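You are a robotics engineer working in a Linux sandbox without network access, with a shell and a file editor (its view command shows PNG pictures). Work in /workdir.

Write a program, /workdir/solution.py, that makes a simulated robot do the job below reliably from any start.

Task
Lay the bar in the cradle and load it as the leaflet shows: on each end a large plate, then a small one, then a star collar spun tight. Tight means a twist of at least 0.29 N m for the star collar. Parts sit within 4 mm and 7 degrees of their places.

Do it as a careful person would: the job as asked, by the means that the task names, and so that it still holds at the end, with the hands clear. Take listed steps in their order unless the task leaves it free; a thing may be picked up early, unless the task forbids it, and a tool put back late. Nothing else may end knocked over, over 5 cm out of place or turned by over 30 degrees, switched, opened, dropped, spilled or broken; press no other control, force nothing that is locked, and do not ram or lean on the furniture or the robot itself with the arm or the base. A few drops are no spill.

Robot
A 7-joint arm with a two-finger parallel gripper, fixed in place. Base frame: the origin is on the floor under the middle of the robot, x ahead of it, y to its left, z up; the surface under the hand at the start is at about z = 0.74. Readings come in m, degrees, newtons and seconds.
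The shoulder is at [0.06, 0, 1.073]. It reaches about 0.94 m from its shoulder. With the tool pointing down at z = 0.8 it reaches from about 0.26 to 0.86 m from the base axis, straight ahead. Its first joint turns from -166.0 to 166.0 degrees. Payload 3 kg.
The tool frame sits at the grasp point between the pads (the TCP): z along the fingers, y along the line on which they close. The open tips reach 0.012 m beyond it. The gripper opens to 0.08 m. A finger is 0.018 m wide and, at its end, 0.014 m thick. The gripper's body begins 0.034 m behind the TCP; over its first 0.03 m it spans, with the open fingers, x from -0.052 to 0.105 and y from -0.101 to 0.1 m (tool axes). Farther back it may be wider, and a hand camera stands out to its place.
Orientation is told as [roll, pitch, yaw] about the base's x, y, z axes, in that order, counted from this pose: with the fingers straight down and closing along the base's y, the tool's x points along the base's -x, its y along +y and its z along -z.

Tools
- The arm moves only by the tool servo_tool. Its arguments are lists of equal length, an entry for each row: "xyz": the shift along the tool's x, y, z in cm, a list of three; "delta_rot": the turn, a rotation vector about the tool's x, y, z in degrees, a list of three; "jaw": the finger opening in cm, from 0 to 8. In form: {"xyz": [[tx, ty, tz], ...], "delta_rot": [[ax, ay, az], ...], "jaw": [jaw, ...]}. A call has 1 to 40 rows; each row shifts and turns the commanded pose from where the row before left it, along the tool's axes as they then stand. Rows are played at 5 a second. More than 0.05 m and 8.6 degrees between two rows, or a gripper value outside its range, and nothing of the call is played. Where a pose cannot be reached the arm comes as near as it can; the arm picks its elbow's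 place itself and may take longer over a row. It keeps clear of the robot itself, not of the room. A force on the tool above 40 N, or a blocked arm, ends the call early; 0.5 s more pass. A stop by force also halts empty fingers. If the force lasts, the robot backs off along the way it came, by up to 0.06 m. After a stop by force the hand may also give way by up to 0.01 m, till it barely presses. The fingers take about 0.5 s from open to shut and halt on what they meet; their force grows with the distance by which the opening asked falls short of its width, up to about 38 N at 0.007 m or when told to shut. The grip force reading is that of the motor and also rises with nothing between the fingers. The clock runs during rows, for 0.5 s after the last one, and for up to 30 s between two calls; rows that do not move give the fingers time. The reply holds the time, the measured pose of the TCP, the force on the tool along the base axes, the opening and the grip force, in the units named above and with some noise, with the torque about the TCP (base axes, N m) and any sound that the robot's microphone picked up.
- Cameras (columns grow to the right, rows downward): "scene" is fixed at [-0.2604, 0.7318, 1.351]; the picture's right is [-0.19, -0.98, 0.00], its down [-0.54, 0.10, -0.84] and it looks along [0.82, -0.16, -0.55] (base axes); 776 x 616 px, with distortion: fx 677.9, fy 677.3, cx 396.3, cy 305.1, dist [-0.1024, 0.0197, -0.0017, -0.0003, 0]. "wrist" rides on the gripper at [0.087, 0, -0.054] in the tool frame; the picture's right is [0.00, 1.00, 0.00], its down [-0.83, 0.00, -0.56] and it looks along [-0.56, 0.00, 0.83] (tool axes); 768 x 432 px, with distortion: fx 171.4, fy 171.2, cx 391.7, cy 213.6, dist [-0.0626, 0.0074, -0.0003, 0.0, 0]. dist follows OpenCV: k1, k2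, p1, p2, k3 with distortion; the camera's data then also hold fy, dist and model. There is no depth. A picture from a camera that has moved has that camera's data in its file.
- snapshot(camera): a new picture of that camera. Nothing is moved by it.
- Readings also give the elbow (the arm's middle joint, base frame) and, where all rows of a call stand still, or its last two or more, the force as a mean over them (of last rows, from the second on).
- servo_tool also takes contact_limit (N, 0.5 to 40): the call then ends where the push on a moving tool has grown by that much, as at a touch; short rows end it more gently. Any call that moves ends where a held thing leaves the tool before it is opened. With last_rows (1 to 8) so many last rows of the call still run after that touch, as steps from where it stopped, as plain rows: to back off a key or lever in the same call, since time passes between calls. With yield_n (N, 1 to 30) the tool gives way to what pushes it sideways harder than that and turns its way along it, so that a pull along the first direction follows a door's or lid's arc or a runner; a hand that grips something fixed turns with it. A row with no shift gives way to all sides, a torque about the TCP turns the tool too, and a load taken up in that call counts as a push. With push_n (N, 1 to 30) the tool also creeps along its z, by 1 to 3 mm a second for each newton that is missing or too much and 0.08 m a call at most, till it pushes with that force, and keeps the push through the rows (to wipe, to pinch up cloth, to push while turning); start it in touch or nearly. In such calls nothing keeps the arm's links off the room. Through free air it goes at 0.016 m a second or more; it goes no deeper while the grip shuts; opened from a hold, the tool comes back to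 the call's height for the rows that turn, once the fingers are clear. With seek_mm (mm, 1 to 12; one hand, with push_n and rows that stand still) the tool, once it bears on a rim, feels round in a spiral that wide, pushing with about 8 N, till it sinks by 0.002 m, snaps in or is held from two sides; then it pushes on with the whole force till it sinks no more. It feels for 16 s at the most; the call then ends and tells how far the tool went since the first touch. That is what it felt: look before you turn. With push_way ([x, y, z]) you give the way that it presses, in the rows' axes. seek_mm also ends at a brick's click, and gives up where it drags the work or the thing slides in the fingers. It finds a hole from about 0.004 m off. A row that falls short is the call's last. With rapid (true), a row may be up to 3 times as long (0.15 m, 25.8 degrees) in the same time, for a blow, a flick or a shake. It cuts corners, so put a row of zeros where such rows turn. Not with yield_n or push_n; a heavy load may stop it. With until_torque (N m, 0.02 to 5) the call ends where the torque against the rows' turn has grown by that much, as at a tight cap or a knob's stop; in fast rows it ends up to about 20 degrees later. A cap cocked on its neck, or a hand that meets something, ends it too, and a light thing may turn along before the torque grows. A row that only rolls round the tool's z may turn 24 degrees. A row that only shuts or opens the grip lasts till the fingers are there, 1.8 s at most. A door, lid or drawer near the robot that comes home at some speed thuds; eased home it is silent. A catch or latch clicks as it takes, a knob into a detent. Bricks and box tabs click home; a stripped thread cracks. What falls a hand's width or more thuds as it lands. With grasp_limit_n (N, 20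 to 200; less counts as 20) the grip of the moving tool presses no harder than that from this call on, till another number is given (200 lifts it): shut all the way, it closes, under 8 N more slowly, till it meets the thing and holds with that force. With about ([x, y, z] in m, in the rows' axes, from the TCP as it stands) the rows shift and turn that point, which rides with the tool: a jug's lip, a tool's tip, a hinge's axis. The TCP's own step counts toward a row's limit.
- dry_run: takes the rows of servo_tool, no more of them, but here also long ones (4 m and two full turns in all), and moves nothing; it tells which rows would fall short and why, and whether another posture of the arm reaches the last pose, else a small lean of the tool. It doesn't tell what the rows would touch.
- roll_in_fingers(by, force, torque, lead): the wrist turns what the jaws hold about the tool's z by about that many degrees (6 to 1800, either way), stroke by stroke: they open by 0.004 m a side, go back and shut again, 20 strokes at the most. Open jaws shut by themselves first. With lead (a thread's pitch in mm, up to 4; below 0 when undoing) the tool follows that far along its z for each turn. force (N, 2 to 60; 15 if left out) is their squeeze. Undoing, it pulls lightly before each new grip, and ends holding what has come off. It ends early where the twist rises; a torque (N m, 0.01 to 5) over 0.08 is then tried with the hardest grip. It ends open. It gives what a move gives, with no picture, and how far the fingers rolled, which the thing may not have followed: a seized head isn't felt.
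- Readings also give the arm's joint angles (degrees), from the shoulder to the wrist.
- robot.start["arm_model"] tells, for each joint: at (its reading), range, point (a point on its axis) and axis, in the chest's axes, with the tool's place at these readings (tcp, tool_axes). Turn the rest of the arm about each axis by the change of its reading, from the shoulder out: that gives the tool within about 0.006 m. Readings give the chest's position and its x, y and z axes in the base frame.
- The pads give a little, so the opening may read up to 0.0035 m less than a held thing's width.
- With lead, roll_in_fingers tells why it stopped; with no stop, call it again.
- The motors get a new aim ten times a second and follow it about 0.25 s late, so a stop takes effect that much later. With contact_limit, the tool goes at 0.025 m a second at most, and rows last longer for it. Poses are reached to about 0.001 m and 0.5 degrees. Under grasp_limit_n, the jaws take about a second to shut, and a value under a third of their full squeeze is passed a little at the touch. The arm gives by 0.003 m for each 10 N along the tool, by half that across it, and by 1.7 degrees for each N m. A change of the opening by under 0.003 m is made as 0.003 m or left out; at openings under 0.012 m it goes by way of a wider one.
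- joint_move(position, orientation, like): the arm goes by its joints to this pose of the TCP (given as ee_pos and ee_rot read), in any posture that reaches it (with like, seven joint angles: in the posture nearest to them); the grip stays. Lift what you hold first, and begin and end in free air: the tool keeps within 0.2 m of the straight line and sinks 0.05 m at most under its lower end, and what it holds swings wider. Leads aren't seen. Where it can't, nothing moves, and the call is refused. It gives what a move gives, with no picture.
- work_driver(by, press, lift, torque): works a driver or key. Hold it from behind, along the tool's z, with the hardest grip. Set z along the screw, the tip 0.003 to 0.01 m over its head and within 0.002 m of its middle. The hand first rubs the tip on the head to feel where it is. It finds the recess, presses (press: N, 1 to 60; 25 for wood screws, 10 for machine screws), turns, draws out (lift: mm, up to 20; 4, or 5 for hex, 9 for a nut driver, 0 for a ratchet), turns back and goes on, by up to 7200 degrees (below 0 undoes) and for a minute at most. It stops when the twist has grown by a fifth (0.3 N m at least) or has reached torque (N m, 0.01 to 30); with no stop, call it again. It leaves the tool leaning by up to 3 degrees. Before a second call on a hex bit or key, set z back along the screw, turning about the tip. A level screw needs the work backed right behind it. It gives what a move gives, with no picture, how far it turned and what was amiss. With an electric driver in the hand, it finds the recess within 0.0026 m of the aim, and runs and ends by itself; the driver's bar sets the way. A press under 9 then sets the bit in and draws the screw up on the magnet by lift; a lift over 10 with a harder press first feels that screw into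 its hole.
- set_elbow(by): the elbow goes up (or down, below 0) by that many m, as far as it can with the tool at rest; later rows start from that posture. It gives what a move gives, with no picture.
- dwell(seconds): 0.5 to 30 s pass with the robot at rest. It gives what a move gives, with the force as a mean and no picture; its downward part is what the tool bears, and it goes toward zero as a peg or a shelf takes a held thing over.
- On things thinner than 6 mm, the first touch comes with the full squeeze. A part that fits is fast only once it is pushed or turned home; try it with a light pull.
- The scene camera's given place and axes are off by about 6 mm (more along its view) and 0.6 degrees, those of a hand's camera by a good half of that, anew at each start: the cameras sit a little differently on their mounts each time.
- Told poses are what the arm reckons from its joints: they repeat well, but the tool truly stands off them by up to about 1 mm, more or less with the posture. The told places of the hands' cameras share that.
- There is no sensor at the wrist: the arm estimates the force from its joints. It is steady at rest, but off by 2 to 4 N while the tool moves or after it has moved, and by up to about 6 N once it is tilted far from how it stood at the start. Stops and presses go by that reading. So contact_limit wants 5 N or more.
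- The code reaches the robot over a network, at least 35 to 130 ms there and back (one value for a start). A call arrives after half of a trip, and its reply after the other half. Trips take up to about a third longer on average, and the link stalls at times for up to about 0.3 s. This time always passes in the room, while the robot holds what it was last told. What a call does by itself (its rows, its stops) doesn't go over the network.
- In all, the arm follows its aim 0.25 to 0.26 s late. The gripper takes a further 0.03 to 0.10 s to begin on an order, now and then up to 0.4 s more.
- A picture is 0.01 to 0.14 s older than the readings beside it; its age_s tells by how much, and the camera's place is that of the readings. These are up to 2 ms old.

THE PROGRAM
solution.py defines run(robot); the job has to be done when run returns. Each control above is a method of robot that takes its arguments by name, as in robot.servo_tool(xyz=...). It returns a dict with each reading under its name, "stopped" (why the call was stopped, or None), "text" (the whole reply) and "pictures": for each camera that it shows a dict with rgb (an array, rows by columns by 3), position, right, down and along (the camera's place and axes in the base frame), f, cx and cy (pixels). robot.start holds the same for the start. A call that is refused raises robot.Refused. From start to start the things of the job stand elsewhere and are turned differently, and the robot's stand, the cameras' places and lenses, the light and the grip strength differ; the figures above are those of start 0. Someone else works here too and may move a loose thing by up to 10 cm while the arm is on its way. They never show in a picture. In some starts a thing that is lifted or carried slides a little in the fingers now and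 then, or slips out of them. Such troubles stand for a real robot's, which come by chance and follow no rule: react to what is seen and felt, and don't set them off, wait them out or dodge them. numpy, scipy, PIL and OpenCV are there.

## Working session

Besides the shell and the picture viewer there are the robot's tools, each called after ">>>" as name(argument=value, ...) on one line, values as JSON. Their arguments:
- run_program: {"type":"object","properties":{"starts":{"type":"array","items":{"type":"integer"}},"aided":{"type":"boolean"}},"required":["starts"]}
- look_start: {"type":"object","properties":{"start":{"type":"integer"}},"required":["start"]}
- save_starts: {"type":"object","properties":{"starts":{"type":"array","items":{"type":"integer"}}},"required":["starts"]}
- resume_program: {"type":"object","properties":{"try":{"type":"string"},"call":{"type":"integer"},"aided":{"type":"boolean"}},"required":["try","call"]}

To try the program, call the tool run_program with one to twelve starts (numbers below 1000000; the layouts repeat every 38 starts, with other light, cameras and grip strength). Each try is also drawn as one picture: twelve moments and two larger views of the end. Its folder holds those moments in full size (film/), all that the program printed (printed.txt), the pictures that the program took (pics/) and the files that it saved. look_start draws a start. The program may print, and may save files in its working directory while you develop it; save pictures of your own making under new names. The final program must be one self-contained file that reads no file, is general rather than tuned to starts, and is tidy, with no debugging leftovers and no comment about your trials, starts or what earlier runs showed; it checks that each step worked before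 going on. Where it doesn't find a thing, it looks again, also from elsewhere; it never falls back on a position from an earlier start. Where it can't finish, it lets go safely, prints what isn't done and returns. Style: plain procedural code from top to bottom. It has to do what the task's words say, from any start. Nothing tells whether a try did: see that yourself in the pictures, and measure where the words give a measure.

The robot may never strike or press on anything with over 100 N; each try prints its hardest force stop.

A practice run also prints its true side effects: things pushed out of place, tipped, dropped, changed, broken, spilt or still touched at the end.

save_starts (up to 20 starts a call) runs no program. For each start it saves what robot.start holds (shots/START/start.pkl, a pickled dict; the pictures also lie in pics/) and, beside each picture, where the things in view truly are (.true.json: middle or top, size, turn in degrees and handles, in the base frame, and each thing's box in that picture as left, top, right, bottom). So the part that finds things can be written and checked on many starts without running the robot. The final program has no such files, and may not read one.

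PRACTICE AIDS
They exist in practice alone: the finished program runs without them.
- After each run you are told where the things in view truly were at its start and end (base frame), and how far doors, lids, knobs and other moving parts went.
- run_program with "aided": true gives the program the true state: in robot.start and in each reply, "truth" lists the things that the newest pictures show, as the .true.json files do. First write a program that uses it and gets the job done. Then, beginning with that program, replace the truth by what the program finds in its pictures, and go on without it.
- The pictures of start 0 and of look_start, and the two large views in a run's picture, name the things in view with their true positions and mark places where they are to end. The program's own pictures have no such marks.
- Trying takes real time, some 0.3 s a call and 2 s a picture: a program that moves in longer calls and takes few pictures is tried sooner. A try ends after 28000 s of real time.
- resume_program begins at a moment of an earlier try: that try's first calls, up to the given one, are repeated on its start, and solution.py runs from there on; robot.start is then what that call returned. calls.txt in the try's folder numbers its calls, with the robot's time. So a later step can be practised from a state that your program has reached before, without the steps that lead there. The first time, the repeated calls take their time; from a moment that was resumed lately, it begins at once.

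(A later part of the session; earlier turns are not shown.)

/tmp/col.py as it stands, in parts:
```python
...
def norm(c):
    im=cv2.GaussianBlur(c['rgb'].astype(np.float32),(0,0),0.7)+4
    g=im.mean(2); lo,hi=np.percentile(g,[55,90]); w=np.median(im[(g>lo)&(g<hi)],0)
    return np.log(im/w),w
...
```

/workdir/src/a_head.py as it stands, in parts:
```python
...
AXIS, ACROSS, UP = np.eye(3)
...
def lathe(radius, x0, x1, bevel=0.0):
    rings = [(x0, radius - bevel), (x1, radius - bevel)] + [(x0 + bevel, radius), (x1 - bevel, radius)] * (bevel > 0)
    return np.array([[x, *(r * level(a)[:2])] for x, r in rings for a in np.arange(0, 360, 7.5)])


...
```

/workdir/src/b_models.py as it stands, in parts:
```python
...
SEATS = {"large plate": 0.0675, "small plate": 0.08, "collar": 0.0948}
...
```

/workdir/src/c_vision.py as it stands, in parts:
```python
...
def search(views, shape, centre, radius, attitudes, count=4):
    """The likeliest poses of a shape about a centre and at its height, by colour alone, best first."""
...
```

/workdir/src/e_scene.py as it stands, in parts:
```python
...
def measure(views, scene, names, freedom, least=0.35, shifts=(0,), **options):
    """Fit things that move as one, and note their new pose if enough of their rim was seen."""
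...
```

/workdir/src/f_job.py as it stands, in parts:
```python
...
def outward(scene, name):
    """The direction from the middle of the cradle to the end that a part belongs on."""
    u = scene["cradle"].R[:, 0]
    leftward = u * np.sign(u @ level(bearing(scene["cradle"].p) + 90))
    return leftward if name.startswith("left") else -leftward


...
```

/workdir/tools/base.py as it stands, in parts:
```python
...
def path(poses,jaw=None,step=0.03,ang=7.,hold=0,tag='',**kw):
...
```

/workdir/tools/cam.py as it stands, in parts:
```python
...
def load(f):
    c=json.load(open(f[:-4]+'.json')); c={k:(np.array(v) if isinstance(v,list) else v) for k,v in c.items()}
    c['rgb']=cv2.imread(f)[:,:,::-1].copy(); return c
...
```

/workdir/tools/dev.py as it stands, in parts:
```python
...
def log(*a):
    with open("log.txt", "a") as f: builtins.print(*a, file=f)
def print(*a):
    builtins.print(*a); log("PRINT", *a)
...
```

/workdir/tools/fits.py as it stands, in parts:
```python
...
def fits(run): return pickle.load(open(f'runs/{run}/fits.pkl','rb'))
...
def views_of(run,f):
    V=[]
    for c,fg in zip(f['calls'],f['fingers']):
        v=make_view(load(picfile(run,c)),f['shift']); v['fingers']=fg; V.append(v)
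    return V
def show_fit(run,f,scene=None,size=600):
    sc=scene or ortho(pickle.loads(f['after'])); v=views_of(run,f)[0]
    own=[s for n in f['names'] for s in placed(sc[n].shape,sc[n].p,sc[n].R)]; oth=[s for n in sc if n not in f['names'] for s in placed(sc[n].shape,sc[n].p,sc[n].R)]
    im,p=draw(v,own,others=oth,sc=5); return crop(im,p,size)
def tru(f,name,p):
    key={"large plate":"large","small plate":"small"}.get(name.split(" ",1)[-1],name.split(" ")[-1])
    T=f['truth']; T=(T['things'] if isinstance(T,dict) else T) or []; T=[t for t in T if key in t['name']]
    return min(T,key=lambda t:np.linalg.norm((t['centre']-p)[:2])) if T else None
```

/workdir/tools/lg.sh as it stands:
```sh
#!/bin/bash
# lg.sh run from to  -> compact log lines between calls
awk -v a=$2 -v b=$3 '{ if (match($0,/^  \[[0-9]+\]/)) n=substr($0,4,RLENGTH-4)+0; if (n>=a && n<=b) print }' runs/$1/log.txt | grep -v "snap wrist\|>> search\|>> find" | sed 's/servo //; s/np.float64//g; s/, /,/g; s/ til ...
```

View /workdir/out/m.png

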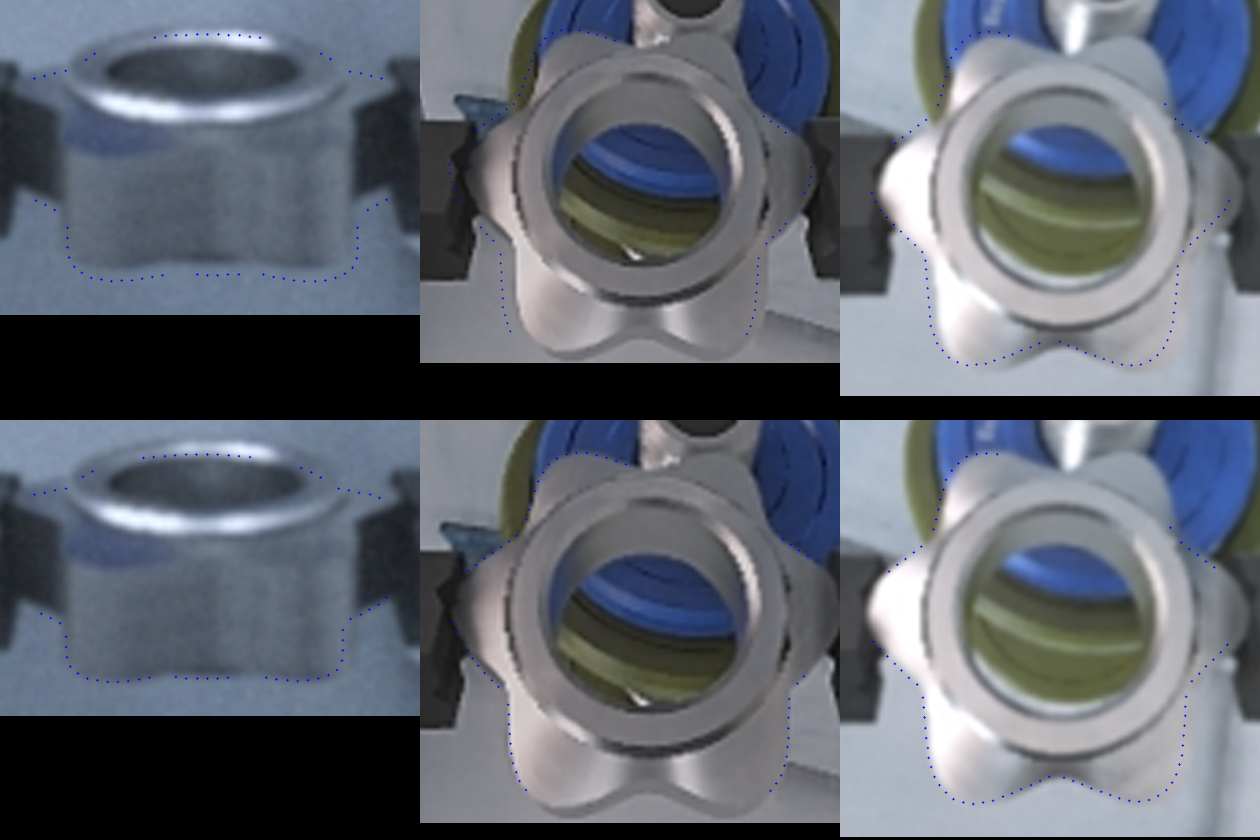

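```bash
cd /workdir && tools/lg.sh 034_start3 28 46 150 | grep -v "^>>"; for r in 9 20; do echo == $r; grep "MEASURE\|<< dist\|<< find\|<< wring" runs/034_start$r/log.txt | tail -12 | cut -c1-120; done
```

```text
  [28] n2 j4.8 t50 p [0.5005,0.2442,0.8043] [0.1,0.0,136.6] F [0.1,0.3,0.1] w 0.048 0.0 q [22,22,6,136,-7,22,-103]  
  [29] n6 j4.8 t52 p [0.5011,0.2443,0.7636] [0.1,0.0,137.1] F [0.8,-0.8,-0.9] w 0.048 0.0 q [24,28,4,134,-7,18,-103]  
  [30] n2 j0.0 t54 p [0.5011,0.2442,0.7637] [0.1,0.0,137.1] F [0.8,-1.0,-0.3] w 0.0275 30.0 q [24,28,4,134,-7,18,-103]  
  [31] n8 j0.0 t56 p [0.502,0.2441,0.8657] [0.2,0.0,137.1] F [0.3,-0.2,-9.1] w 0.0275 29.9 q [21,13,8,136,-4,31,-106]  
  [32] n11 j0.0 t59 p [0.5504,0.4437,0.8646] [-0.1,0.1,141.2] F [0.2,1.6,-8.7] w 0.0275 29.8 q [33,34,10,102,-8,44,-94]  
MEASURE#5 True 0.58/0.26/0.25 moved 1.5 bar err ax 0.4 lat -0.3 z 0.6 yaw -1.0
MEASURE#6 True 0.87 moved 1.5 cradle err ax -0.8 lat 1.3 z 0.0 yaw -0.7
  [34] n2 j0.0 t60 p [0.5505,0.4446,0.8661] [0.4,0.4,140.7] F [0.6,1.1,-9.2] w 0.0275 29.6 q [34,35,9,101,-8,45,-93]  
  [35] n2 j0.0 t61 p [0.5502,0.4446,0.8654] [-0.3,0.6,140.7] F [0.5,1.7,-9.2] w 0.0275 30.0 q [34,34,9,102,-8,44,-93]  
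  [36] n10 j0.0 t63 p [0.5508,0.4441,0.8378] [0.0,0.1,140.7] F [0.0,0.1,-9.0] w 0.0275 29.9 q [34,37,9,101,-9,42,-93] STOP row 8: the force on the too
  [37] n2 j0.0 t64 p [0.5505,0.4454,0.8654] [-0.2,0.6,140.2] F [0.0,0.0,-8.0] w 0.0275 30.0 q [34,34,10,101,-9,44,-92]  
  [38] n4 j0.0 t65 p [0.5505,0.4455,0.8655] [-0.2,0.6,140.2] F [-0.1,0.0,-8.1] w 0.0275 29.9 q [34,34,10,101,-9,44,-92]  
MEASURE#7 True 0.59/0.26/0.27 moved 0.2 bar err ax 0.9 lat 0.5 z 1.5 yaw -2.9
MEASURE#8 True 0.79 moved 0.4 cradle err ax -1.2 lat 1.3 z 0.0 yaw -0.6
  [40] n2 j0.0 t67 p [0.5505,0.4456,0.8657] [0.2,0.8,140.7] F [0.0,0.2,-8.6] w 0.0275 29.8 q [34,35,10,101,-9,45,-93]  
  [41] n2 j0.0 t68 p [0.5502,0.4444,0.8648] [0.2,0.8,140.7] F [-0.1,0.0,-8.4] w 0.0275 29.8 q [34,35,10,101,-9,45,-93]  
  [42] n10 j0.0 t70 p [0.5506,0.445,0.8387] [-0.2,0.7,140.6] F [0.9,0.1,-8.9] w 0.0275 30.0 q [34,37,10,101,-10,42,-92] STOP row 8: the force on the t
  [43] n2 j0.0 t71 p [0.551,0.4455,0.865] [-0.1,1.1,140.2] F [0.9,-0.1,-9.3] w 0.0275 29.8 q [34,35,10,101,-10,45,-92]  
  [44] n4 j0.0 t72 p [0.551,0.4455,0.8651] [-0.1,1.2,140.2] F [1.0,0.1,-9.1] w 0.0275 30.0 q [34,35,10,101,-10,45,-92]  
MEASURE#9 True 0.62/0.28/0.30 moved 0.7 bar err ax 0.6 lat 0.1 z 1.8 yaw -3.9
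MEASURE#10 True 0.82 moved 0.3 cradle err ax -1.4 lat 1.3 z 0.0 yaw -0.5
  [46] n2 j0.0 t73 p [0.5485,0.4465,0.8646] [0.4,1.4,140.7] F [0.4,-0.3,-8.6] w 0.0275 30.1 q [34,35,10,101,-10,45,-92]  
== 9
<< distance_out 0.09198686782463086
<< wring_collar 15.18928880739671
MEASURE#80 True 0.55 moved 0.7 cradle err ax -1.2 lat -1.0 z 0.0 yaw -1.0 tilt 0; bar err ax -1.2 lat -1.0 z -0.5 yaw -0
MEASURE#81 True 0.51 moved 0.5 right collar err ax 1.0 lat 0.3 z -0.5 yaw -0.0 tilt 90
<< distance_out 0.09527268700429452
<< wring_collar 16.393415634822997
MEASURE#82 True 0.54 moved 0.2 cradle err ax -1.1 lat -1.2 z 0.0 yaw -1.2 tilt 0; bar err ax -0.2 lat -0.9 z -0.5 yaw -0
MEASURE#83 True 0.36 moved 0.7 right collar err ax -0.1 lat 0.1 z -0.5 yaw -0.2 tilt 90
<< distance_out 0.09423883811127001
<< wring_collar 9.742512048173152
MEASURE#84 True 0.54 moved 0.4 cradle err ax -1.2 lat -0.8 z 0.0 yaw -1.2 tilt 0; bar err ax -0.2 lat -0.5 z -0.5 yaw -0
MEASURE#85 False 0.29 moved 0.0 right collar err ax 0.4 lat -0.2 z -0.5 yaw -0.2 tilt 90
== 20
MEASURE#45 True 0.44 moved 2.0 right collar err ax -3.3 lat 1.6 z -0.5 yaw -0.2 tilt 90
<< distance_out 0.0984597942331235
MEASURE#46 True 0.58 moved 0.3 cradle err ax -1.5 lat 0.6 z 0.0 yaw 0.0 tilt 0; bar err ax 0.4 lat 1.2 z -0.5 yaw 0.0 ti
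MEASURE#47 True 0.71 moved 2.1 right collar err ax -0.5 lat 1.0 z -0.5 yaw 0.0 tilt 90
<< distance_out 0.09685435909374741
<< wring_collar 7.606629415072359
MEASURE#48 True 0.57 moved 1.3 cradle err ax -0.3 lat 1.0 z 0.0 yaw -0.3 tilt 0; bar err ax 0.6 lat 1.3 z -0.5 yaw 0.7 t
MEASURE#49 True 0.32 moved 2.1 right collar err ax -1.2 lat 2.2 z -0.5 yaw 0.7 tilt 90
<< distance_out 0.09429227730433891
<< wring_collar 11.301800749519533
MEASURE#50 True 0.60 moved 0.6 cradle err ax -0.9 lat 0.9 z 0.0 yaw -0.2 tilt 0; bar err ax 0.0 lat 1.2 z -0.5 yaw 0.8 t
MEASURE#51 False 0.25 moved 0.0 right collar err ax -0.1 lat 1.6 z -0.5 yaw 0.8 tilt 90
```

```bash
cd /workdir && for r in runs/034_*; do echo "$r: $(grep "<< wring\|>> spin_c\|>> stroke_c" $r/log.txt | awk '/spin/{printf " | "} /wring/{printf "%.0f ",$3} /stroke/{printf "s%d ",$5}') grip $(grep -m1 "w 0.027" $r/log.txt | sed 's/.*w 0.027. //; s/ q.*//')"; done; awk '/>> wring/{n++} n==3' runs/034_start9/log.txt | head -20 | sed 's/servo //; s/, /,/g; s/ q .*//' | cut -c1-130;  awk '/>> wring/{n++} n==2' runs/034_start20/log.txt | head -20 | sed 's/servo //; s/, /,/g; s/ q .*//' | cut -c1-130
```

```text
runs/034_start1:  | s14 s14 s12 s3 23 s2 23 s2 22  grip 33.3
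runs/034_start11:  | s14 s14 s9 s3 21 s2 23 s2 21  | s14 s14 s14 s3 22 s2 22 s2 21  grip 40.6
runs/034_start17:  | s14 s14 s11 s3 22 s2 20 s2 21  | s14 s14 s12 s3 23 s2 21 s2 23  grip 31.1
runs/034_start20:  | s14 s14 s3 8 s3 11  grip 21.1
runs/034_start3:  grip 30.0
runs/034_start30:  |  grip 33.8
runs/034_start4:  | s14 s14 s10 s3 22 s2 21 s2 25  | s14 s14 s13 s3 21 s2 22 s2 24  grip 43.2
runs/034_start5:  | s14 s14 s11 s3 22 s2 24 s2 24  | s14 s14 s11 s3 23 s2 23 s2 24  grip 33.1
runs/034_start6:  | s14 s14 s8 s3 17 s2 16 s2 14  | s14 s14 s11 s3 17 s2 21 s2 0 s2 20  grip 21.1
runs/034_start7:  | s14 s14 s6 s3 18 s2 18 s2 23  | s14 s14 s4 s3 23 s2 15 s2 0 s2 14 s2 16  grip 37.6
runs/034_start8:  | s14 s14 s3 7 s3 11 s3 10 s3 22 s2 20 s2 23  | s14 s14 s12 s3 17 s2 25 s2 19  grip 21.7
runs/034_start9:  | s14 s14 s3 9 s3 15 s2 16 s2 10  grip 31.5
>> wring_collar right collar -8.0 call 430
  [431] n3 j7.8 t698 p [0.4114,0.5886,0.8536] [-8.3,-20.9,154.1] F [-2.4,-1.4,2.5] w 0.078 0.0
  [432] n2 j7.8 t699 p [0.4027,0.5928,0.8439] [-8.2,-20.8,154.1] F [-1.0,-0.3,3.1] w 0.078 0.0
  [433] n2 j7.8 t700 p [0.4028,0.5928,0.8429] [-8.6,-21.5,153.8] F [-1.8,-0.9,2.2] w 0.078 0.1
  [434] n4 j7.8 t701 p [0.4032,0.594,0.8317] [-8.7,-21.0,154.3] F [-1.5,-0.7,3.3] w 0.078 0.0
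  [435] n2 j0.0 t707 p [0.4031,0.594,0.8299] [-8.5,-20.7,154.4] F [-0.6,-2.5,-3.9] w 0.0619 31.8
  [436] n2 j0.0 t708 p [0.403,0.5938,0.8271] [-8.2,-20.8,154.3] F [-0.7,-2.8,-4.2] w 0.0609 32.1
  [437] n2 j0.0 t709 p [0.4029,0.5938,0.8269] [-8.3,-20.8,154.4] F [-0.7,-2.1,-1.5] w 0.0605 32.3
  [438] n2 j0.0 t710 p [0.4029,0.5938,0.8267] [-8.4,-20.7,154.4] F [-1.5,-1.7,4.3] w 0.0605 32.2
  [439] n2 j0.0 t711 p [0.4029,0.5937,0.8268] [-8.5,-20.8,154.5] F [-2.6,-2.5,8.8] w 0.0605 32.2
  [440] n2 j0.0 t712 p [0.4028,0.5935,0.8258] [-8.6,-20.8,154.5] F [-2.8,-0.3,10.6] w 0.0605 32.2
  [441] n2 j0.0 t713 p [0.4026,0.5938,0.8251] [-8.7,-20.8,154.6] F [-3.5,-1.1,12.7] w 0.0602 32.1
  [442] n2 j0.0 t714 p [0.4032,0.5938,0.8237] [-8.8,-20.8,154.7] F [-1.7,2.7,12.6] w 0.0598 31.8
  [443] n2 j0.0 t715 p [0.4031,0.5937,0.8194] [-8.6,-20.8,154.5] F [-1.0,3.1,9.1] w 0.0592 32.0
  [444] n2 j0.0 t716 p [0.4031,0.5936,0.8189] [-8.5,-20.7,154.6] F [-1.8,-0.3,1.2] w 0.0588 32.3
  [445] n2 j7.8 t717 p [0.4032,0.5936,0.8199] [-8.5,-20.7,154.6] F [-2.1,-1.0,2.9] w 0.0777 0.1
  [446] n3 j7.8 t718 p [0.4096,0.5838,0.8834] [-8.4,-20.7,154.1] F [-2.2,-1.4,4.0] w 0.0777 0.0
<< wring_collar 16.393415634822997
  [447] n7 j6.6 t720 p [0.3501,0.6205,0.9092] [-0.1,0.2,160.0] F [-1.1,-2.5,3.3] w 0.0658 0.1
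>> distance_out right collar call 447
>> wring_collar right collar -8.0 call 313
  [314] n3 j7.8 t525 p [0.4201,0.5818,0.8534] [-8.6,-21.2,155.5] F [-0.5,0.2,-0.2] w 0.0777 0.0
  [315] n2 j7.8 t526 p [0.4116,0.5858,0.8437] [-8.6,-21.2,155.5] F [-1.7,-0.9,-0.6] w 0.0777 0.1
  [316] n2 j7.8 t527 p [0.4108,0.5863,0.8426] [-8.6,-21.2,155.5] F [-0.6,-1.7,0.7] w 0.0777 0.1
  [317] n4 j7.8 t528 p [0.4117,0.5872,0.8324] [-8.5,-20.7,156.1] F [0.5,-2.6,1.3] w 0.0777 0.0
  [318] n2 j0.0 t534 p [0.4117,0.5859,0.8333] [-8.4,-20.7,156.5] F [-2.0,-5.6,4.8] w 0.0597 20.6
  [319] n2 j0.0 t535 p [0.4117,0.5859,0.8332] [-8.5,-20.7,156.6] F [-1.7,-7.4,8.3] w 0.0597 21.1
  [320] n2 j0.0 t536 p [0.4117,0.5859,0.8332] [-8.7,-20.7,156.6] F [-2.4,-5.1,11.6] w 0.0597 21.4
  [321] n2 j0.0 t537 p [0.4118,0.586,0.833] [-8.8,-20.7,156.7] F [-3.2,-6.1,14.9] w 0.0597 20.4
  [322] n2 j0.0 t538 p [0.4119,0.5862,0.8317] [-8.8,-20.7,156.7] F [-3.6,-5.3,16.1] w 0.06 20.8
  [323] n2 j0.0 t539 p [0.4117,0.5866,0.8303] [-8.9,-20.7,156.7] F [-1.5,-3.0,15.7] w 0.0604 20.6
  [324] n2 j0.0 t540 p [0.412,0.5868,0.8291] [-9.1,-20.6,156.7] F [-1.1,-0.7,16.5] w 0.061 20.4
  [325] n2 j0.0 t541 p [0.4123,0.5873,0.8266] [-9.1,-20.5,156.8] F [-1.4,0.1,17.0] w 0.0619 20.8
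  [326] n2 j0.0 t542 p [0.4123,0.5878,0.8193] [-8.8,-20.5,156.5] F [2.9,6.5,6.1] w 0.0629 21.1
  [327] n2 j0.0 t543 p [0.4125,0.5878,0.8191] [-8.5,-20.4,156.8] F [2.1,2.6,-0.5] w 0.0629 20.7
  [328] n2 j7.8 t544 p [0.4126,0.5879,0.819] [-8.6,-20.4,156.9] F [-1.0,-1.8,2.5] w 0.0777 0.1
  [329] n3 j7.8 t546 p [0.4184,0.577,0.8829] [-8.1,-20.9,156.1] F [-1.0,-0.9,0.0] w 0.0777 0.0
<< wring_collar 11.301800749519533
  [330] n7 j6.6 t548 p [0.3577,0.6119,0.9099] [0.2,0.0,162.0] F [-1.1,-3.0,0.3] w 0.0657 0.0
>> distance_out right collar call 330
```

```bash
cd /workdir && cat > /tmp/v.py <<'E'
exec(open('tools/fits.py').read())
L=[('034_start9',81),('034_start9',83),('034_start9',85),('034_start20',47),('034_start20',49),('034_start20',51)]
ims=[cv2.resize(show_fit(r,fits(r)[i],None,400),(400,300)) for r,i in L]
cv2.imwrite('out/m.png',np.vstack([np.hstack(ims[:3]),np.hstack(ims[3:])]))
E
python /tmp/v.py
```

```text
(no output)
```

View /workdir/out/m.png

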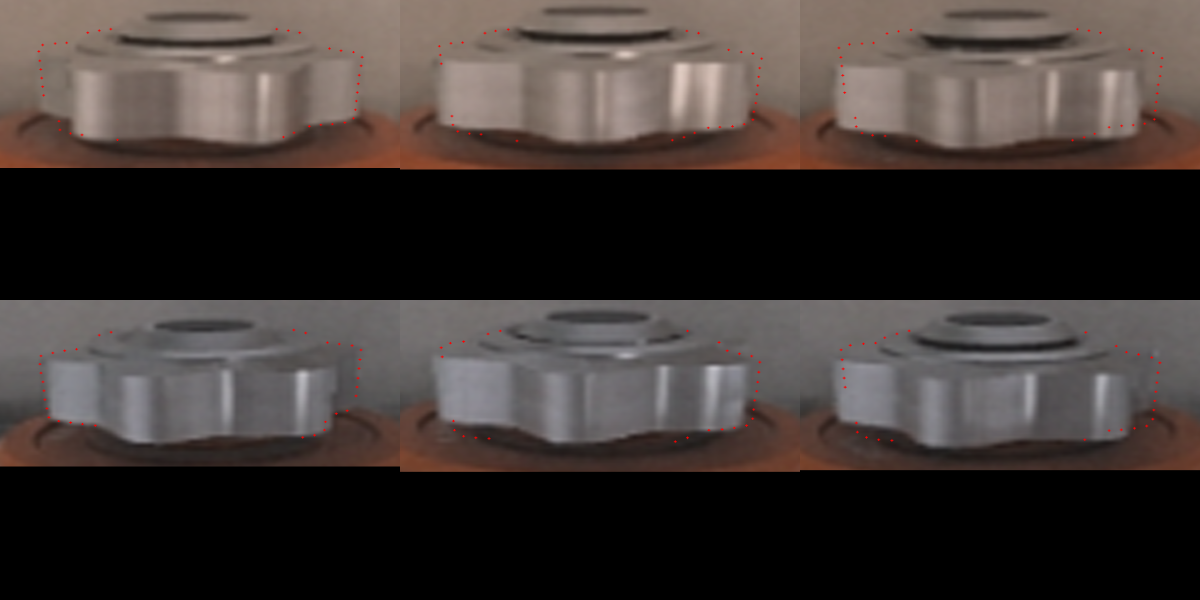

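```bash
cd /workdir && cat > tools/wr.py <<'E'
import re,sys,glob,numpy as np
for r in sorted(glob.glob('runs/'+sys.argv[1]+'*')):
    L=open(r+'/log.txt').read().split('\n'); n=0
    for i,l in enumerate(L):
        if l.startswith('>> spin_collar'): n=0
        if l.startswith('>> stroke_collar'): n+=int(l.split()[4])
        if l.startswith('>> wring'):
            rows=[]
            for m in L[i+1:]:
                if m.startswith('<< wring') or m.startswith('PRINT'): break
                g=re.search(r'j([\d.]+) t\d+ p \[(.*?)\] \[.*?\] F \[(.*?)\] w ([\d.]+) ([\d.]+)',m)
                if g: rows.append((float(g[1]),np.array(eval(g[2])),np.array(eval(g[3])),float(g[4]),float(g[5])))
            ks=[j for j,x in enumerate(rows) if x[0]==0]
            if not ks: continue
            k=ks[0]; a=np.radians(float(l.split()[4])); F0=rows[k-1][2][2]; z0=rows[k-1][1][2]
            S=[rows[j] for j in ks[:-1] or ks]
            print(r[-7:].strip('_'),l.split()[2][0],'n%d a%s G%.0f'%(n,l.split()[4][:3],S[0][4]),'F',' '.join('%.0f'%(x[2][2]-F0) for x in S),'| w',' '.join('%.0f'%(x[3]*1e4-600) for x in S[::2]),'| dz %.1f %.1f'%((S[0][1][2]-z0)*1e3,(S[-1][1][2]-z0)*1e3))
E
for s in 6 7 8 20 9 4 17; do python tools/wr.py 034_start$s; done
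```

```text
start6 r n39 a-2. G21 F -0 4 7 10 11 10 15 16 9 11 15 12 | w 51 51 48 48 18 16 | dz -0.3 -14.2
start6 r n41 a-2. G21 F -0 4 7 7 11 12 16 11 15 11 13 9 | w 51 48 48 48 40 37 | dz 0.0 -14.2
start6 r n43 a-2. G22 F -0 4 6 9 11 13 10 12 14 12 11 12 | w 40 40 35 24 18 13 | dz -0.1 -14.5
start6 l n42 a0.0 G21 F 1 4 7 9 8 9 10 13 15 16 18 | w 48 45 40 29 18 -3 | dz 0.1 -16.8
start6 l n44 a0.0 G21 F 1 6 11 10 13 18 22 | w 26 26 21 21 | dz 0.4 -1.8
start6 l n46 a0.0 G21 F 1 | w 129 | dz 0.6 0.6
start6 l n48 a0.0 G21 F 1 3 8 13 14 18 21 14 19 22 15 | w 32 32 24 26 24 21 | dz 0.5 -14.7
start7 r n37 a-12 G37 F -9 -4 -3 2 4 6 8 9 8 4 | w 6 6 6 2 -8 | dz -3.4 -13.2
start7 r n39 a-12 G37 F 8 12 15 18 21 24 26 28 27 26 26 12 | w -22 -22 -22 -18 -6 10 | dz 4.1 -15.7
start7 r n41 a-12 G37 F -0 5 5 10 13 15 16 18 16 18 22 | w 28 27 25 23 21 21 | dz -0.2 -7.4
start7 l n35 a2.0 G38 F -10 -7 -3 2 6 10 9 12 | w 16 8 8 3 | dz -2.5 -7.3
start7 l n37 a2.0 G37 F -2 -4 2 6 10 12 4 -1 | w 20 7 7 1 | dz -0.9 -16.1
start7 l n39 a2.0 G37 F 13 | w -40 | dz 8.5 8.5
start7 l n41 a2.0 G37 F 6 10 15 20 17 7 7 0 | w 12 11 19 21 | dz 3.0 -16.2
start7 l n43 a2.0 G37 F -3 -2 -2 3 8 10 12 -1 | w 17 5 5 3 | dz -0.5 -15.2
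start8 r n31 a-14 G22 F 0 -2 -3 -0 2 6 8 3 | w 23 12 5 5 | dz -0.2 -13.1
start8 r n34 a-14 G22 F -3 2 -3 -2 2 6 8 6 1 | w 26 8 5 5 -20 | dz -0.4 -15.4
start8 r n37 a-14 G22 F 2 5 8 11 7 7 6 7 8 5 | w 16 16 23 26 26 | dz 0.7 -14.3
start8 r n40 a-14 G22 F -0 3 7 10 14 17 19 21 | w 26 26 26 26 | dz 0.4 -2.0
start8 r n42 a-14 G22 F 0 4 7 11 14 12 11 11 14 16 20 21 | w 41 41 41 34 26 26 | dz 0.0 -9.8
start8 r n44 a-14 G22 F 3 4 7 9 9 15 16 19 22 25 | w 23 23 19 19 19 | dz 0.1 -3.8
start8 l n43 a4.0 G22 F 1 3 8 12 14 14 15 16 16 17 7 | w 30 30 26 19 8 -49 | dz -0.4 -17.4
start8 l n45 a4.0 G22 F -0 5 8 11 13 13 17 19 23 | w 19 19 19 16 16 | dz -0.1 -6.1
start8 l n47 a4.0 G22 F 0 4 8 12 12 11 16 17 14 14 | w 30 30 26 26 19 | dz 0.2 -12.9
start20 r n31 a-8. G21 F -2 0 -2 1 3 6 5 -3 | w 25 14 8 6 | dz -0.1 -15.4
start20 r n34 a-8. G21 F 4 7 10 14 15 14 15 16 5 | w -3 -3 0 10 29 | dz 0.9 -13.1
start9 r n31 a-8. G32 F -0 2 -0 3 7 9 5 -1 | w 23 12 12 5 | dz -0.6 -14.1
start9 r n34 a-8. G32 F 2 7 10 12 15 17 12 7 8 -1 | w 12 12 12 26 26 | dz 1.5 -16.6
start9 r n36 a-8. G32 F -7 -8 -5 1 6 7 9 9 6 | w 19 5 5 2 -8 | dz -1.8 -12.3
start9 r n38 a-8. G32 F -0 2 1 3 7 10 10 -6 | w 19 5 5 5 | dz -0.1 -17.2
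start4 r n41 a-16 G43 F -1 2 4 7 10 14 16 20 | w 38 35 27 23 | dz -0.5 -3.4
start4 r n43 a-16 G43 F 0 3 7 12 14 17 21 | w 31 31 27 27 | dz -0.5 -1.1
start4 r n45 a-16 G43 F 0 4 7 11 15 18 20 20 24 | w 42 42 38 38 35 | dz -0.7 -3.2
start4 l n44 a0.0 G43 F 0 4 9 14 19 22 | w 23 23 23 | dz 0.1 -1.0
start4 l n46 a0.0 G43 F 0 5 9 14 16 18 19 19 22 | w 31 31 31 19 8 | dz -0.1 -6.4
start4 l n48 a0.0 G43 F 0 2 9 11 17 20 24 | w 35 35 35 31 | dz 0.0 -0.9
start17 r n42 a-8. G31 F -0 4 7 10 12 15 17 19 20 22 | w 44 42 41 39 37 | dz 0.0 -5.1
start17 r n44 a-8. G31 F 0 2 7 10 14 15 19 14 17 20 21 20 | w 33 32 32 31 19 19 | dz -0.5 -10.9
start17 r n46 a-8. G30 F 0 4 7 11 14 17 17 19 22 | w 24 24 23 22 22 | dz -0.5 -4.1
start17 l n43 a8.0 G31 F -1 4 8 12 15 17 19 | w 28 27 23 19 | dz 0.4 -3.0
start17 l n45 a8.0 G31 F 0 4 7 12 15 16 19 | w 26 23 21 20 | dz -0.1 -3.4
start17 l n47 a8.0 G31 F -0 4 9 14 15 17 20 | w 25 21 19 19 | dz -0.1 -2.9
```

```bash
cd /workdir && cat > /tmp/ds.py <<'E'
import re,glob,pickle,numpy as np
from types import SimpleNamespace
for r in sorted(glob.glob('runs/034_*')):
    F=pickle.load(open(r+'/fits.pkl','rb')); n=0; out=''
    for l in open(r+'/log.txt'):
        if l.startswith('>> spin_collar'): n=0; out+=' |'; on=True
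        if l.startswith('>> stroke_collar'): n+=int(l.split()[4])
        m=re.match(r'MEASURE#(\d+)',l)
        if m:
            f=F[int(m[1])]
            if 'collar' in f['names'][0] and f['freedom'][0]==5:
                sc=pickle.loads(f['after']); T=f['truth']; T=T['things'] if isinstance(T,dict) else T
                c=min([t for t in T if 'collar' in t['name']],key=lambda t:np.linalg.norm(t['centre']-sc[f['names'][0]].p)); b=[t for t in T if 'bar' in t['name']]
                if b: out+=' %d:%.1f(%.1f)'%(n,1e3*np.linalg.norm(np.subtract(c['centre'],b[0]['centre'])),1e3*np.linalg.norm(sc[f['names'][0]].p-sc['bar'].p))
    print(r[-7:],out)
E
python /tmp/ds.py
```

```text
_start1  | 0:105.7(106.8) 14:102.3(102.0) 28:97.9(97.7) 40:94.9(95.7) 43:94.9(95.7) 45:94.3(95.3)
start11  | 0:106.9(103.8) 14:102.4(99.0) 28:97.5(96.8) 37:94.8(94.3) 40:94.4(94.4) 42:95.3(94.2) | 0:106.4(106.9) 14:102.0(101.0) 28:97.0(98.3) 42:93.9(96.0) 45:94.4(95.7) 47:94.8(95.7)
start17  | 0:106.6(105.9) 14:102.4(99.2) 28:97.4(97.3) 39:94.6(94.3) 42:94.4(94.9) 44:93.8(95.0) | 0:106.6(106.0) 14:101.8(100.3) 28:97.4(97.6) 40:94.6(95.5) 43:94.4(95.5) 45:94.4(95.4)
start20  | 0:106.3(105.0) 14:102.1(98.5) 28:97.7(96.9) 31:96.1(94.3) 34:94.9(94.8)
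_start3 
start30  | 0:188.7(105.4)
_start4  | 0:106.9(103.1) 14:101.8(99.7) 28:97.7(96.9) 38:94.3(93.8) 41:94.6(94.1) 43:94.9(94.0) | 0:106.6(106.8) 14:102.1(99.2) 28:97.7(97.8) 41:94.3(96.1) 44:94.3(95.6) 46:94.3(95.3)
_start5  | 0:107.1(105.4) 14:102.1(99.5) 28:97.7(97.1) 39:94.6(95.3) 42:93.8(95.7) 44:94.6(95.9) | 0:106.0(103.5) 14:101.8(98.8) 28:97.4(97.3) 39:94.6(94.8) 42:94.4(94.9) 44:94.4(95.0)
_start6  | 0:106.2(105.0) 14:102.3(100.0) 28:96.5(96.3) 36:94.3(94.2) 39:94.3(94.4) 41:94.9(94.8) | 0:105.7(105.3) 14:102.1(100.0) 28:97.9(97.5) 39:94.3(95.5) 42:94.3(96.3) 44:94.3(95.1) 46:94.9(92.3)
_start7  | 0:106.2(105.1) 14:102.1(100.5) 28:97.0(95.7) 34:95.8(94.7) 37:95.1(92.8) 39:94.1(93.3) | 0:106.0(104.6) 14:101.1(99.7) 28:97.0(95.0) 32:96.0(96.4) 35:96.3(95.7) 37:95.3(94.5) 39:96.0(94.5) 41:95.3(95.1)
_start8  | 0:106.8(105.5) 14:101.5(98.2) 28:97.9(96.5) 31:97.1(95.6) 34:96.3(92.0) 37:95.7(94.6) 40:94.3(94.2) 42:94.3(92.7) | 0:105.9(105.3) 14:102.3(99.5) 28:97.9(97.6) 40:94.9(95.4) 43:95.2(95.1) 45:93.8(95.6)
_start9  | 0:106.9(103.0) 14:100.9(98.4) 28:96.5(96.5) 31:95.5(92.0) 34:95.5(95.3) 36:94.6(94.2) 38:94.6(94.8)
```

```bash
cd /workdir && cat > tools/sw.py <<'E'
import re,sys,glob
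for r in sorted(glob.glob('runs/'+sys.argv[1]+'*')):
    out=''; on=False; prev=1
    for l in open(r+'/log.txt'):
        if l.startswith('>> spin'): out+='\n   '+l.split()[2][0]
        if l.startswith('>> stroke'): on=True; out+=' ['
        elif l.startswith('>>'): on=False
        if l.startswith('<< wring'): out+=' W%.0f'%float(l.split()[2])
        g=re.search(r'j([\d.]+) t.* w ([\d.]+) ',l)
        if g and on:
            if float(g[1])==0:
                out+=(' ' if prev else '>')+'%.0f'%(float(g[2])*1e4-400)
            prev=float(g[1])
    print(r[-7:],re.sub(r'\[((?: \d+>\d+){3})(?: \d+>\d+){6,}',r'[\1 ..',out))
E
for s in 6 7 8 20 9 4; do python tools/sw.py 034_start$s; done
```

```text
_start6 
   r [ 73>73 73>73 75>73 .. [ 73>73 75>73 75>73 .. [ 73>73 73>70 70>70 70>70 70>70 70>70 70>73 70>70 [ 73>70 73>73 73>73 W17 [ 89>70 73>70 W16 [ 91>70 70>70 W14
   l [ 70>70 70>70 73>70 .. [ 70>70 70>70 70>70 .. [ 73>73 70>70 70>70 .. [ 70>70 70>70 70>70 W17 [ 108>108 108>108 W21 [ 75>75 70>70 W0 [ 86>73 75>75 W20
_start7 
   r [ 71>71 71>71 71>71 .. [ 69>69 71>72 69>71 .. [ 71>71 69>69 68>68 67>67 71>71 71>69 [ 71>71 71>71 71>71 W18 [ 104>104 104>104 W18 [ 104>104 104>104 W23
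   l [ 72>72 72>72 72>72 .. [ 71>71 71>71 71>71 .. [ 71>71 72>72 72>72 71>71 [ 68>68 71>71 71>71 W23 [ 71>71 71>71 W15 [ 104>104 104>104 W0 [ 104>104 106>104 W14 [ 71>69 71>69 W16
_start8 
   r [ 75>72 72>72 72>72 .. [ 75>75 72>72 72>72 .. [ 72>72 72>72 72>72 W7 [ 100>72 72>72 72>72 W11 [ 108>108 108>108 108>108 W10 [ 100>104 100>100 100>100 W22 [ 108>104 104>108 W20 [ 108>108 108>104 W23
   l [ 72>72 72>72 72>72 .. [ 68>68 75>72 75>75 .. [ 72>72 68>68 72>72 .. [ 72>72 72>72 72>72 W17 [ 108>108 108>108 W25 [ 90>72 72>72 W19
start20 
   r [ 71>71 73>73 71>71 .. [ 73>73 73>71 73>73 .. [ 73>73 71>71 73>73 W8 [ 107>107 107>107 107>107 W11
_start9 
   r [ 73>73 73>73 73>69 .. [ 69>69 69>69 69>69 .. [ 69>69 69>69 73>73 W9 [ 108>104 104>104 104>104 W15 [ 86>69 73>69 W16 [ 100>97 93>69 W10
_start4 
   r [ 71>71 71>71 71>71 .. [ 71>71 71>71 67>67 .. [ 67>67 67>67 67>67 .. [ 67>67 67>67 67>67 W22 [ 67>67 67>67 W21 [ 67>67 71>71 W25
   l [ 67>67 67>67 67>67 .. [ 67>67 71>71 71>71 .. [ 71>67 71>71 71>71 .. [ 67>67 67>67 71>71 W21 [ 71>71 71>71 W22 [ 71>71 67>67 W24
```

```bash
cd /workdir && ls tools; head -c 1200 exp.py; echo; ls runs/034_start6/*.pkl; grep -n ">> spin_c\|>> start_c" runs/034_start6/log.txt; cat > /tmp/ax.py <<'E'
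exec(open('tools/fits.py').read())
E=[]
for run in sorted(os.path.basename(r) for r in glob.glob('runs/034_*')):
    for i,f in enumerate(fits(run)):
        n=f['names'][0]
        if 'collar' in n and f['freedom'][0]==5:
            sc=pickle.loads(f['after']); t=tru(f,n,sc[n].p); b=tru(f,'bar',sc['bar'].p)
            if not b or np.linalg.norm(np.subtract(t['centre'],b['centre']))>0.0955: continue
            u=outward(sc,n); c=np.array(t['centre']); V=views_of(run,f); sp=n.replace('collar','small plate'); lp=n.replace('collar','large plate')
            e=[(sc[n].p-c)@u,(sc['bar'].p+0.0945*u-c)@u]
            for m in (sp,lp): sc[m].p=sc['bar'].p+u*SEATS[m.split(' ',1)[1]]; 
            sc[sp].shape=[("orange", lathe(0.036, -0.0058, 0.0058, bevel=0.0015))]
            sc[n].p=sc['bar'].p+0.0945*u
            s2=pickle.loads(pickle.dumps(sc)); measure(V,s2,[sp],(4,0,0,0,0,0),least=0.1); e.append((s2[sp].p+0.0145*u-c)@u)
            s2=pickle.loads(pickle.dumps(sc)); measure(V,s2,[sp,lp],(4,0,0,0,0,0),least=0.1); e.append((s2[sp].p+0.0145*u-c)@u)
            s2=pickle.loads(pickle.dumps(sc)); measure(V,s2,[sp,lp,n],(4,3,0,0,0,0),least=0.1); e.append((s2[sp].p+0.0145*u-c)@u); e.append((s2[sp].p-c)@np.cross(UP,u)); e.append((sc[sp].p-c)@np.cross(UP,u))
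            E.append(e)
E=np.array(E)*1e3; print(len(E),E.mean(0).round(2),E.std(0).round(2),abs(E-E.mean(0)).max(0).round(1))
E
python /tmp/ax.py
```

```text
base.py
cam.py
data.py
dev.py
drift.py
exp_batch.py
exp_span.py
exp_thread.py
fits.py
ik.py
lay.py
lg.sh
mont.py
pr.sh
summ.py
summ2.py
sw.py
topview.py
vis.py
wr.py
def run(robot):
    init(robot,0.08)
    p0=pose()[0]; goy(p0*[1,1,0]+[0,0,1.0],cur_yaw()); tags=[]
    def look(tag):
        path([S['cmd']],hold=2); r=snap(); tags.append((tag,S['r']['ee_pos'],S['r']['ee_rot'],r['truth']))
    c=np.array([0.417,0.559,0])
    for y in (135,90,45,0):
        goy(c+[-0.05,-0.05,1.0],y); look('cal')
    s=np.array([0.583,0.413,0]); 
    for y,off in ((33,0.05),(123,0.04),(-57,0.04)):
        goy(s+[0,0,0.95],y); goy(s+hdir(y)*off*(y!=-57)+[0,0,0.83 if y!=-57 else 0.9],y); look('stand'); goy(s+[0,0,0.95],y)
    for y in (45,135):
        goy(c+hdir(-45)*0.11+[0,0,0.93],y); goy(c+hdir(-45)*0.11+[0,0,0.885],y); look('bell');goy(c+hdir(-45)*0.11+[0,0,0.93],y)
    pickle.dump(tags,open('tags.pkl','wb'))

runs/034_start6/fits.pkl
runs/034_start6/state_128.pkl
runs/034_start6/state_148.pkl
runs/034_start6/state_164.pkl
runs/034_start6/state_24.pkl
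runs/034_start6/state_40.pkl
runs/034_start6/state_429.pkl
runs/034_start6/state_445.pkl
runs/034_start6/state_56.pkl
runs/034_start6/state_6.pkl
runs/034_start6/state_72.pkl
266:>> start_collar right collar call 148
289:>> spin_collar right collar call 164
607:>> start_collar left collar call 429
630:>> spin_collar left collar call 445
46 [-0.08 -0.43  0.56  0.43  0.36  0.21  0.21] [1.25 1.32 0.99 0.97 0.95 0.84 0.86] [5.2 3.2 2.8 2.7 2.6 2.1 2.3]
```

```bash
cd /workdir && ls runs/034_start3/pics | tail -8; python - <<'E'
import cv2,glob,numpy as np
a=sorted(glob.glob('runs/034_start3/pics/*wrist.png'))[-4:]; b=sorted(glob.glob('runs/034_start30/pics/*wrist.png'))[-3:]
I=[cv2.imread(f)[:330,60:700] for f in (a[0],a[2],b[0],b[1])]
cv2.imwrite('out/m.png',np.vstack([np.hstack(I[:2]),np.hstack(I[2:])]))
E
```

```text
208_wrist.json
208_wrist.png
210_wrist.json
210_wrist.png
212_wrist.json
212_wrist.png
214_wrist.json
214_wrist.png
```

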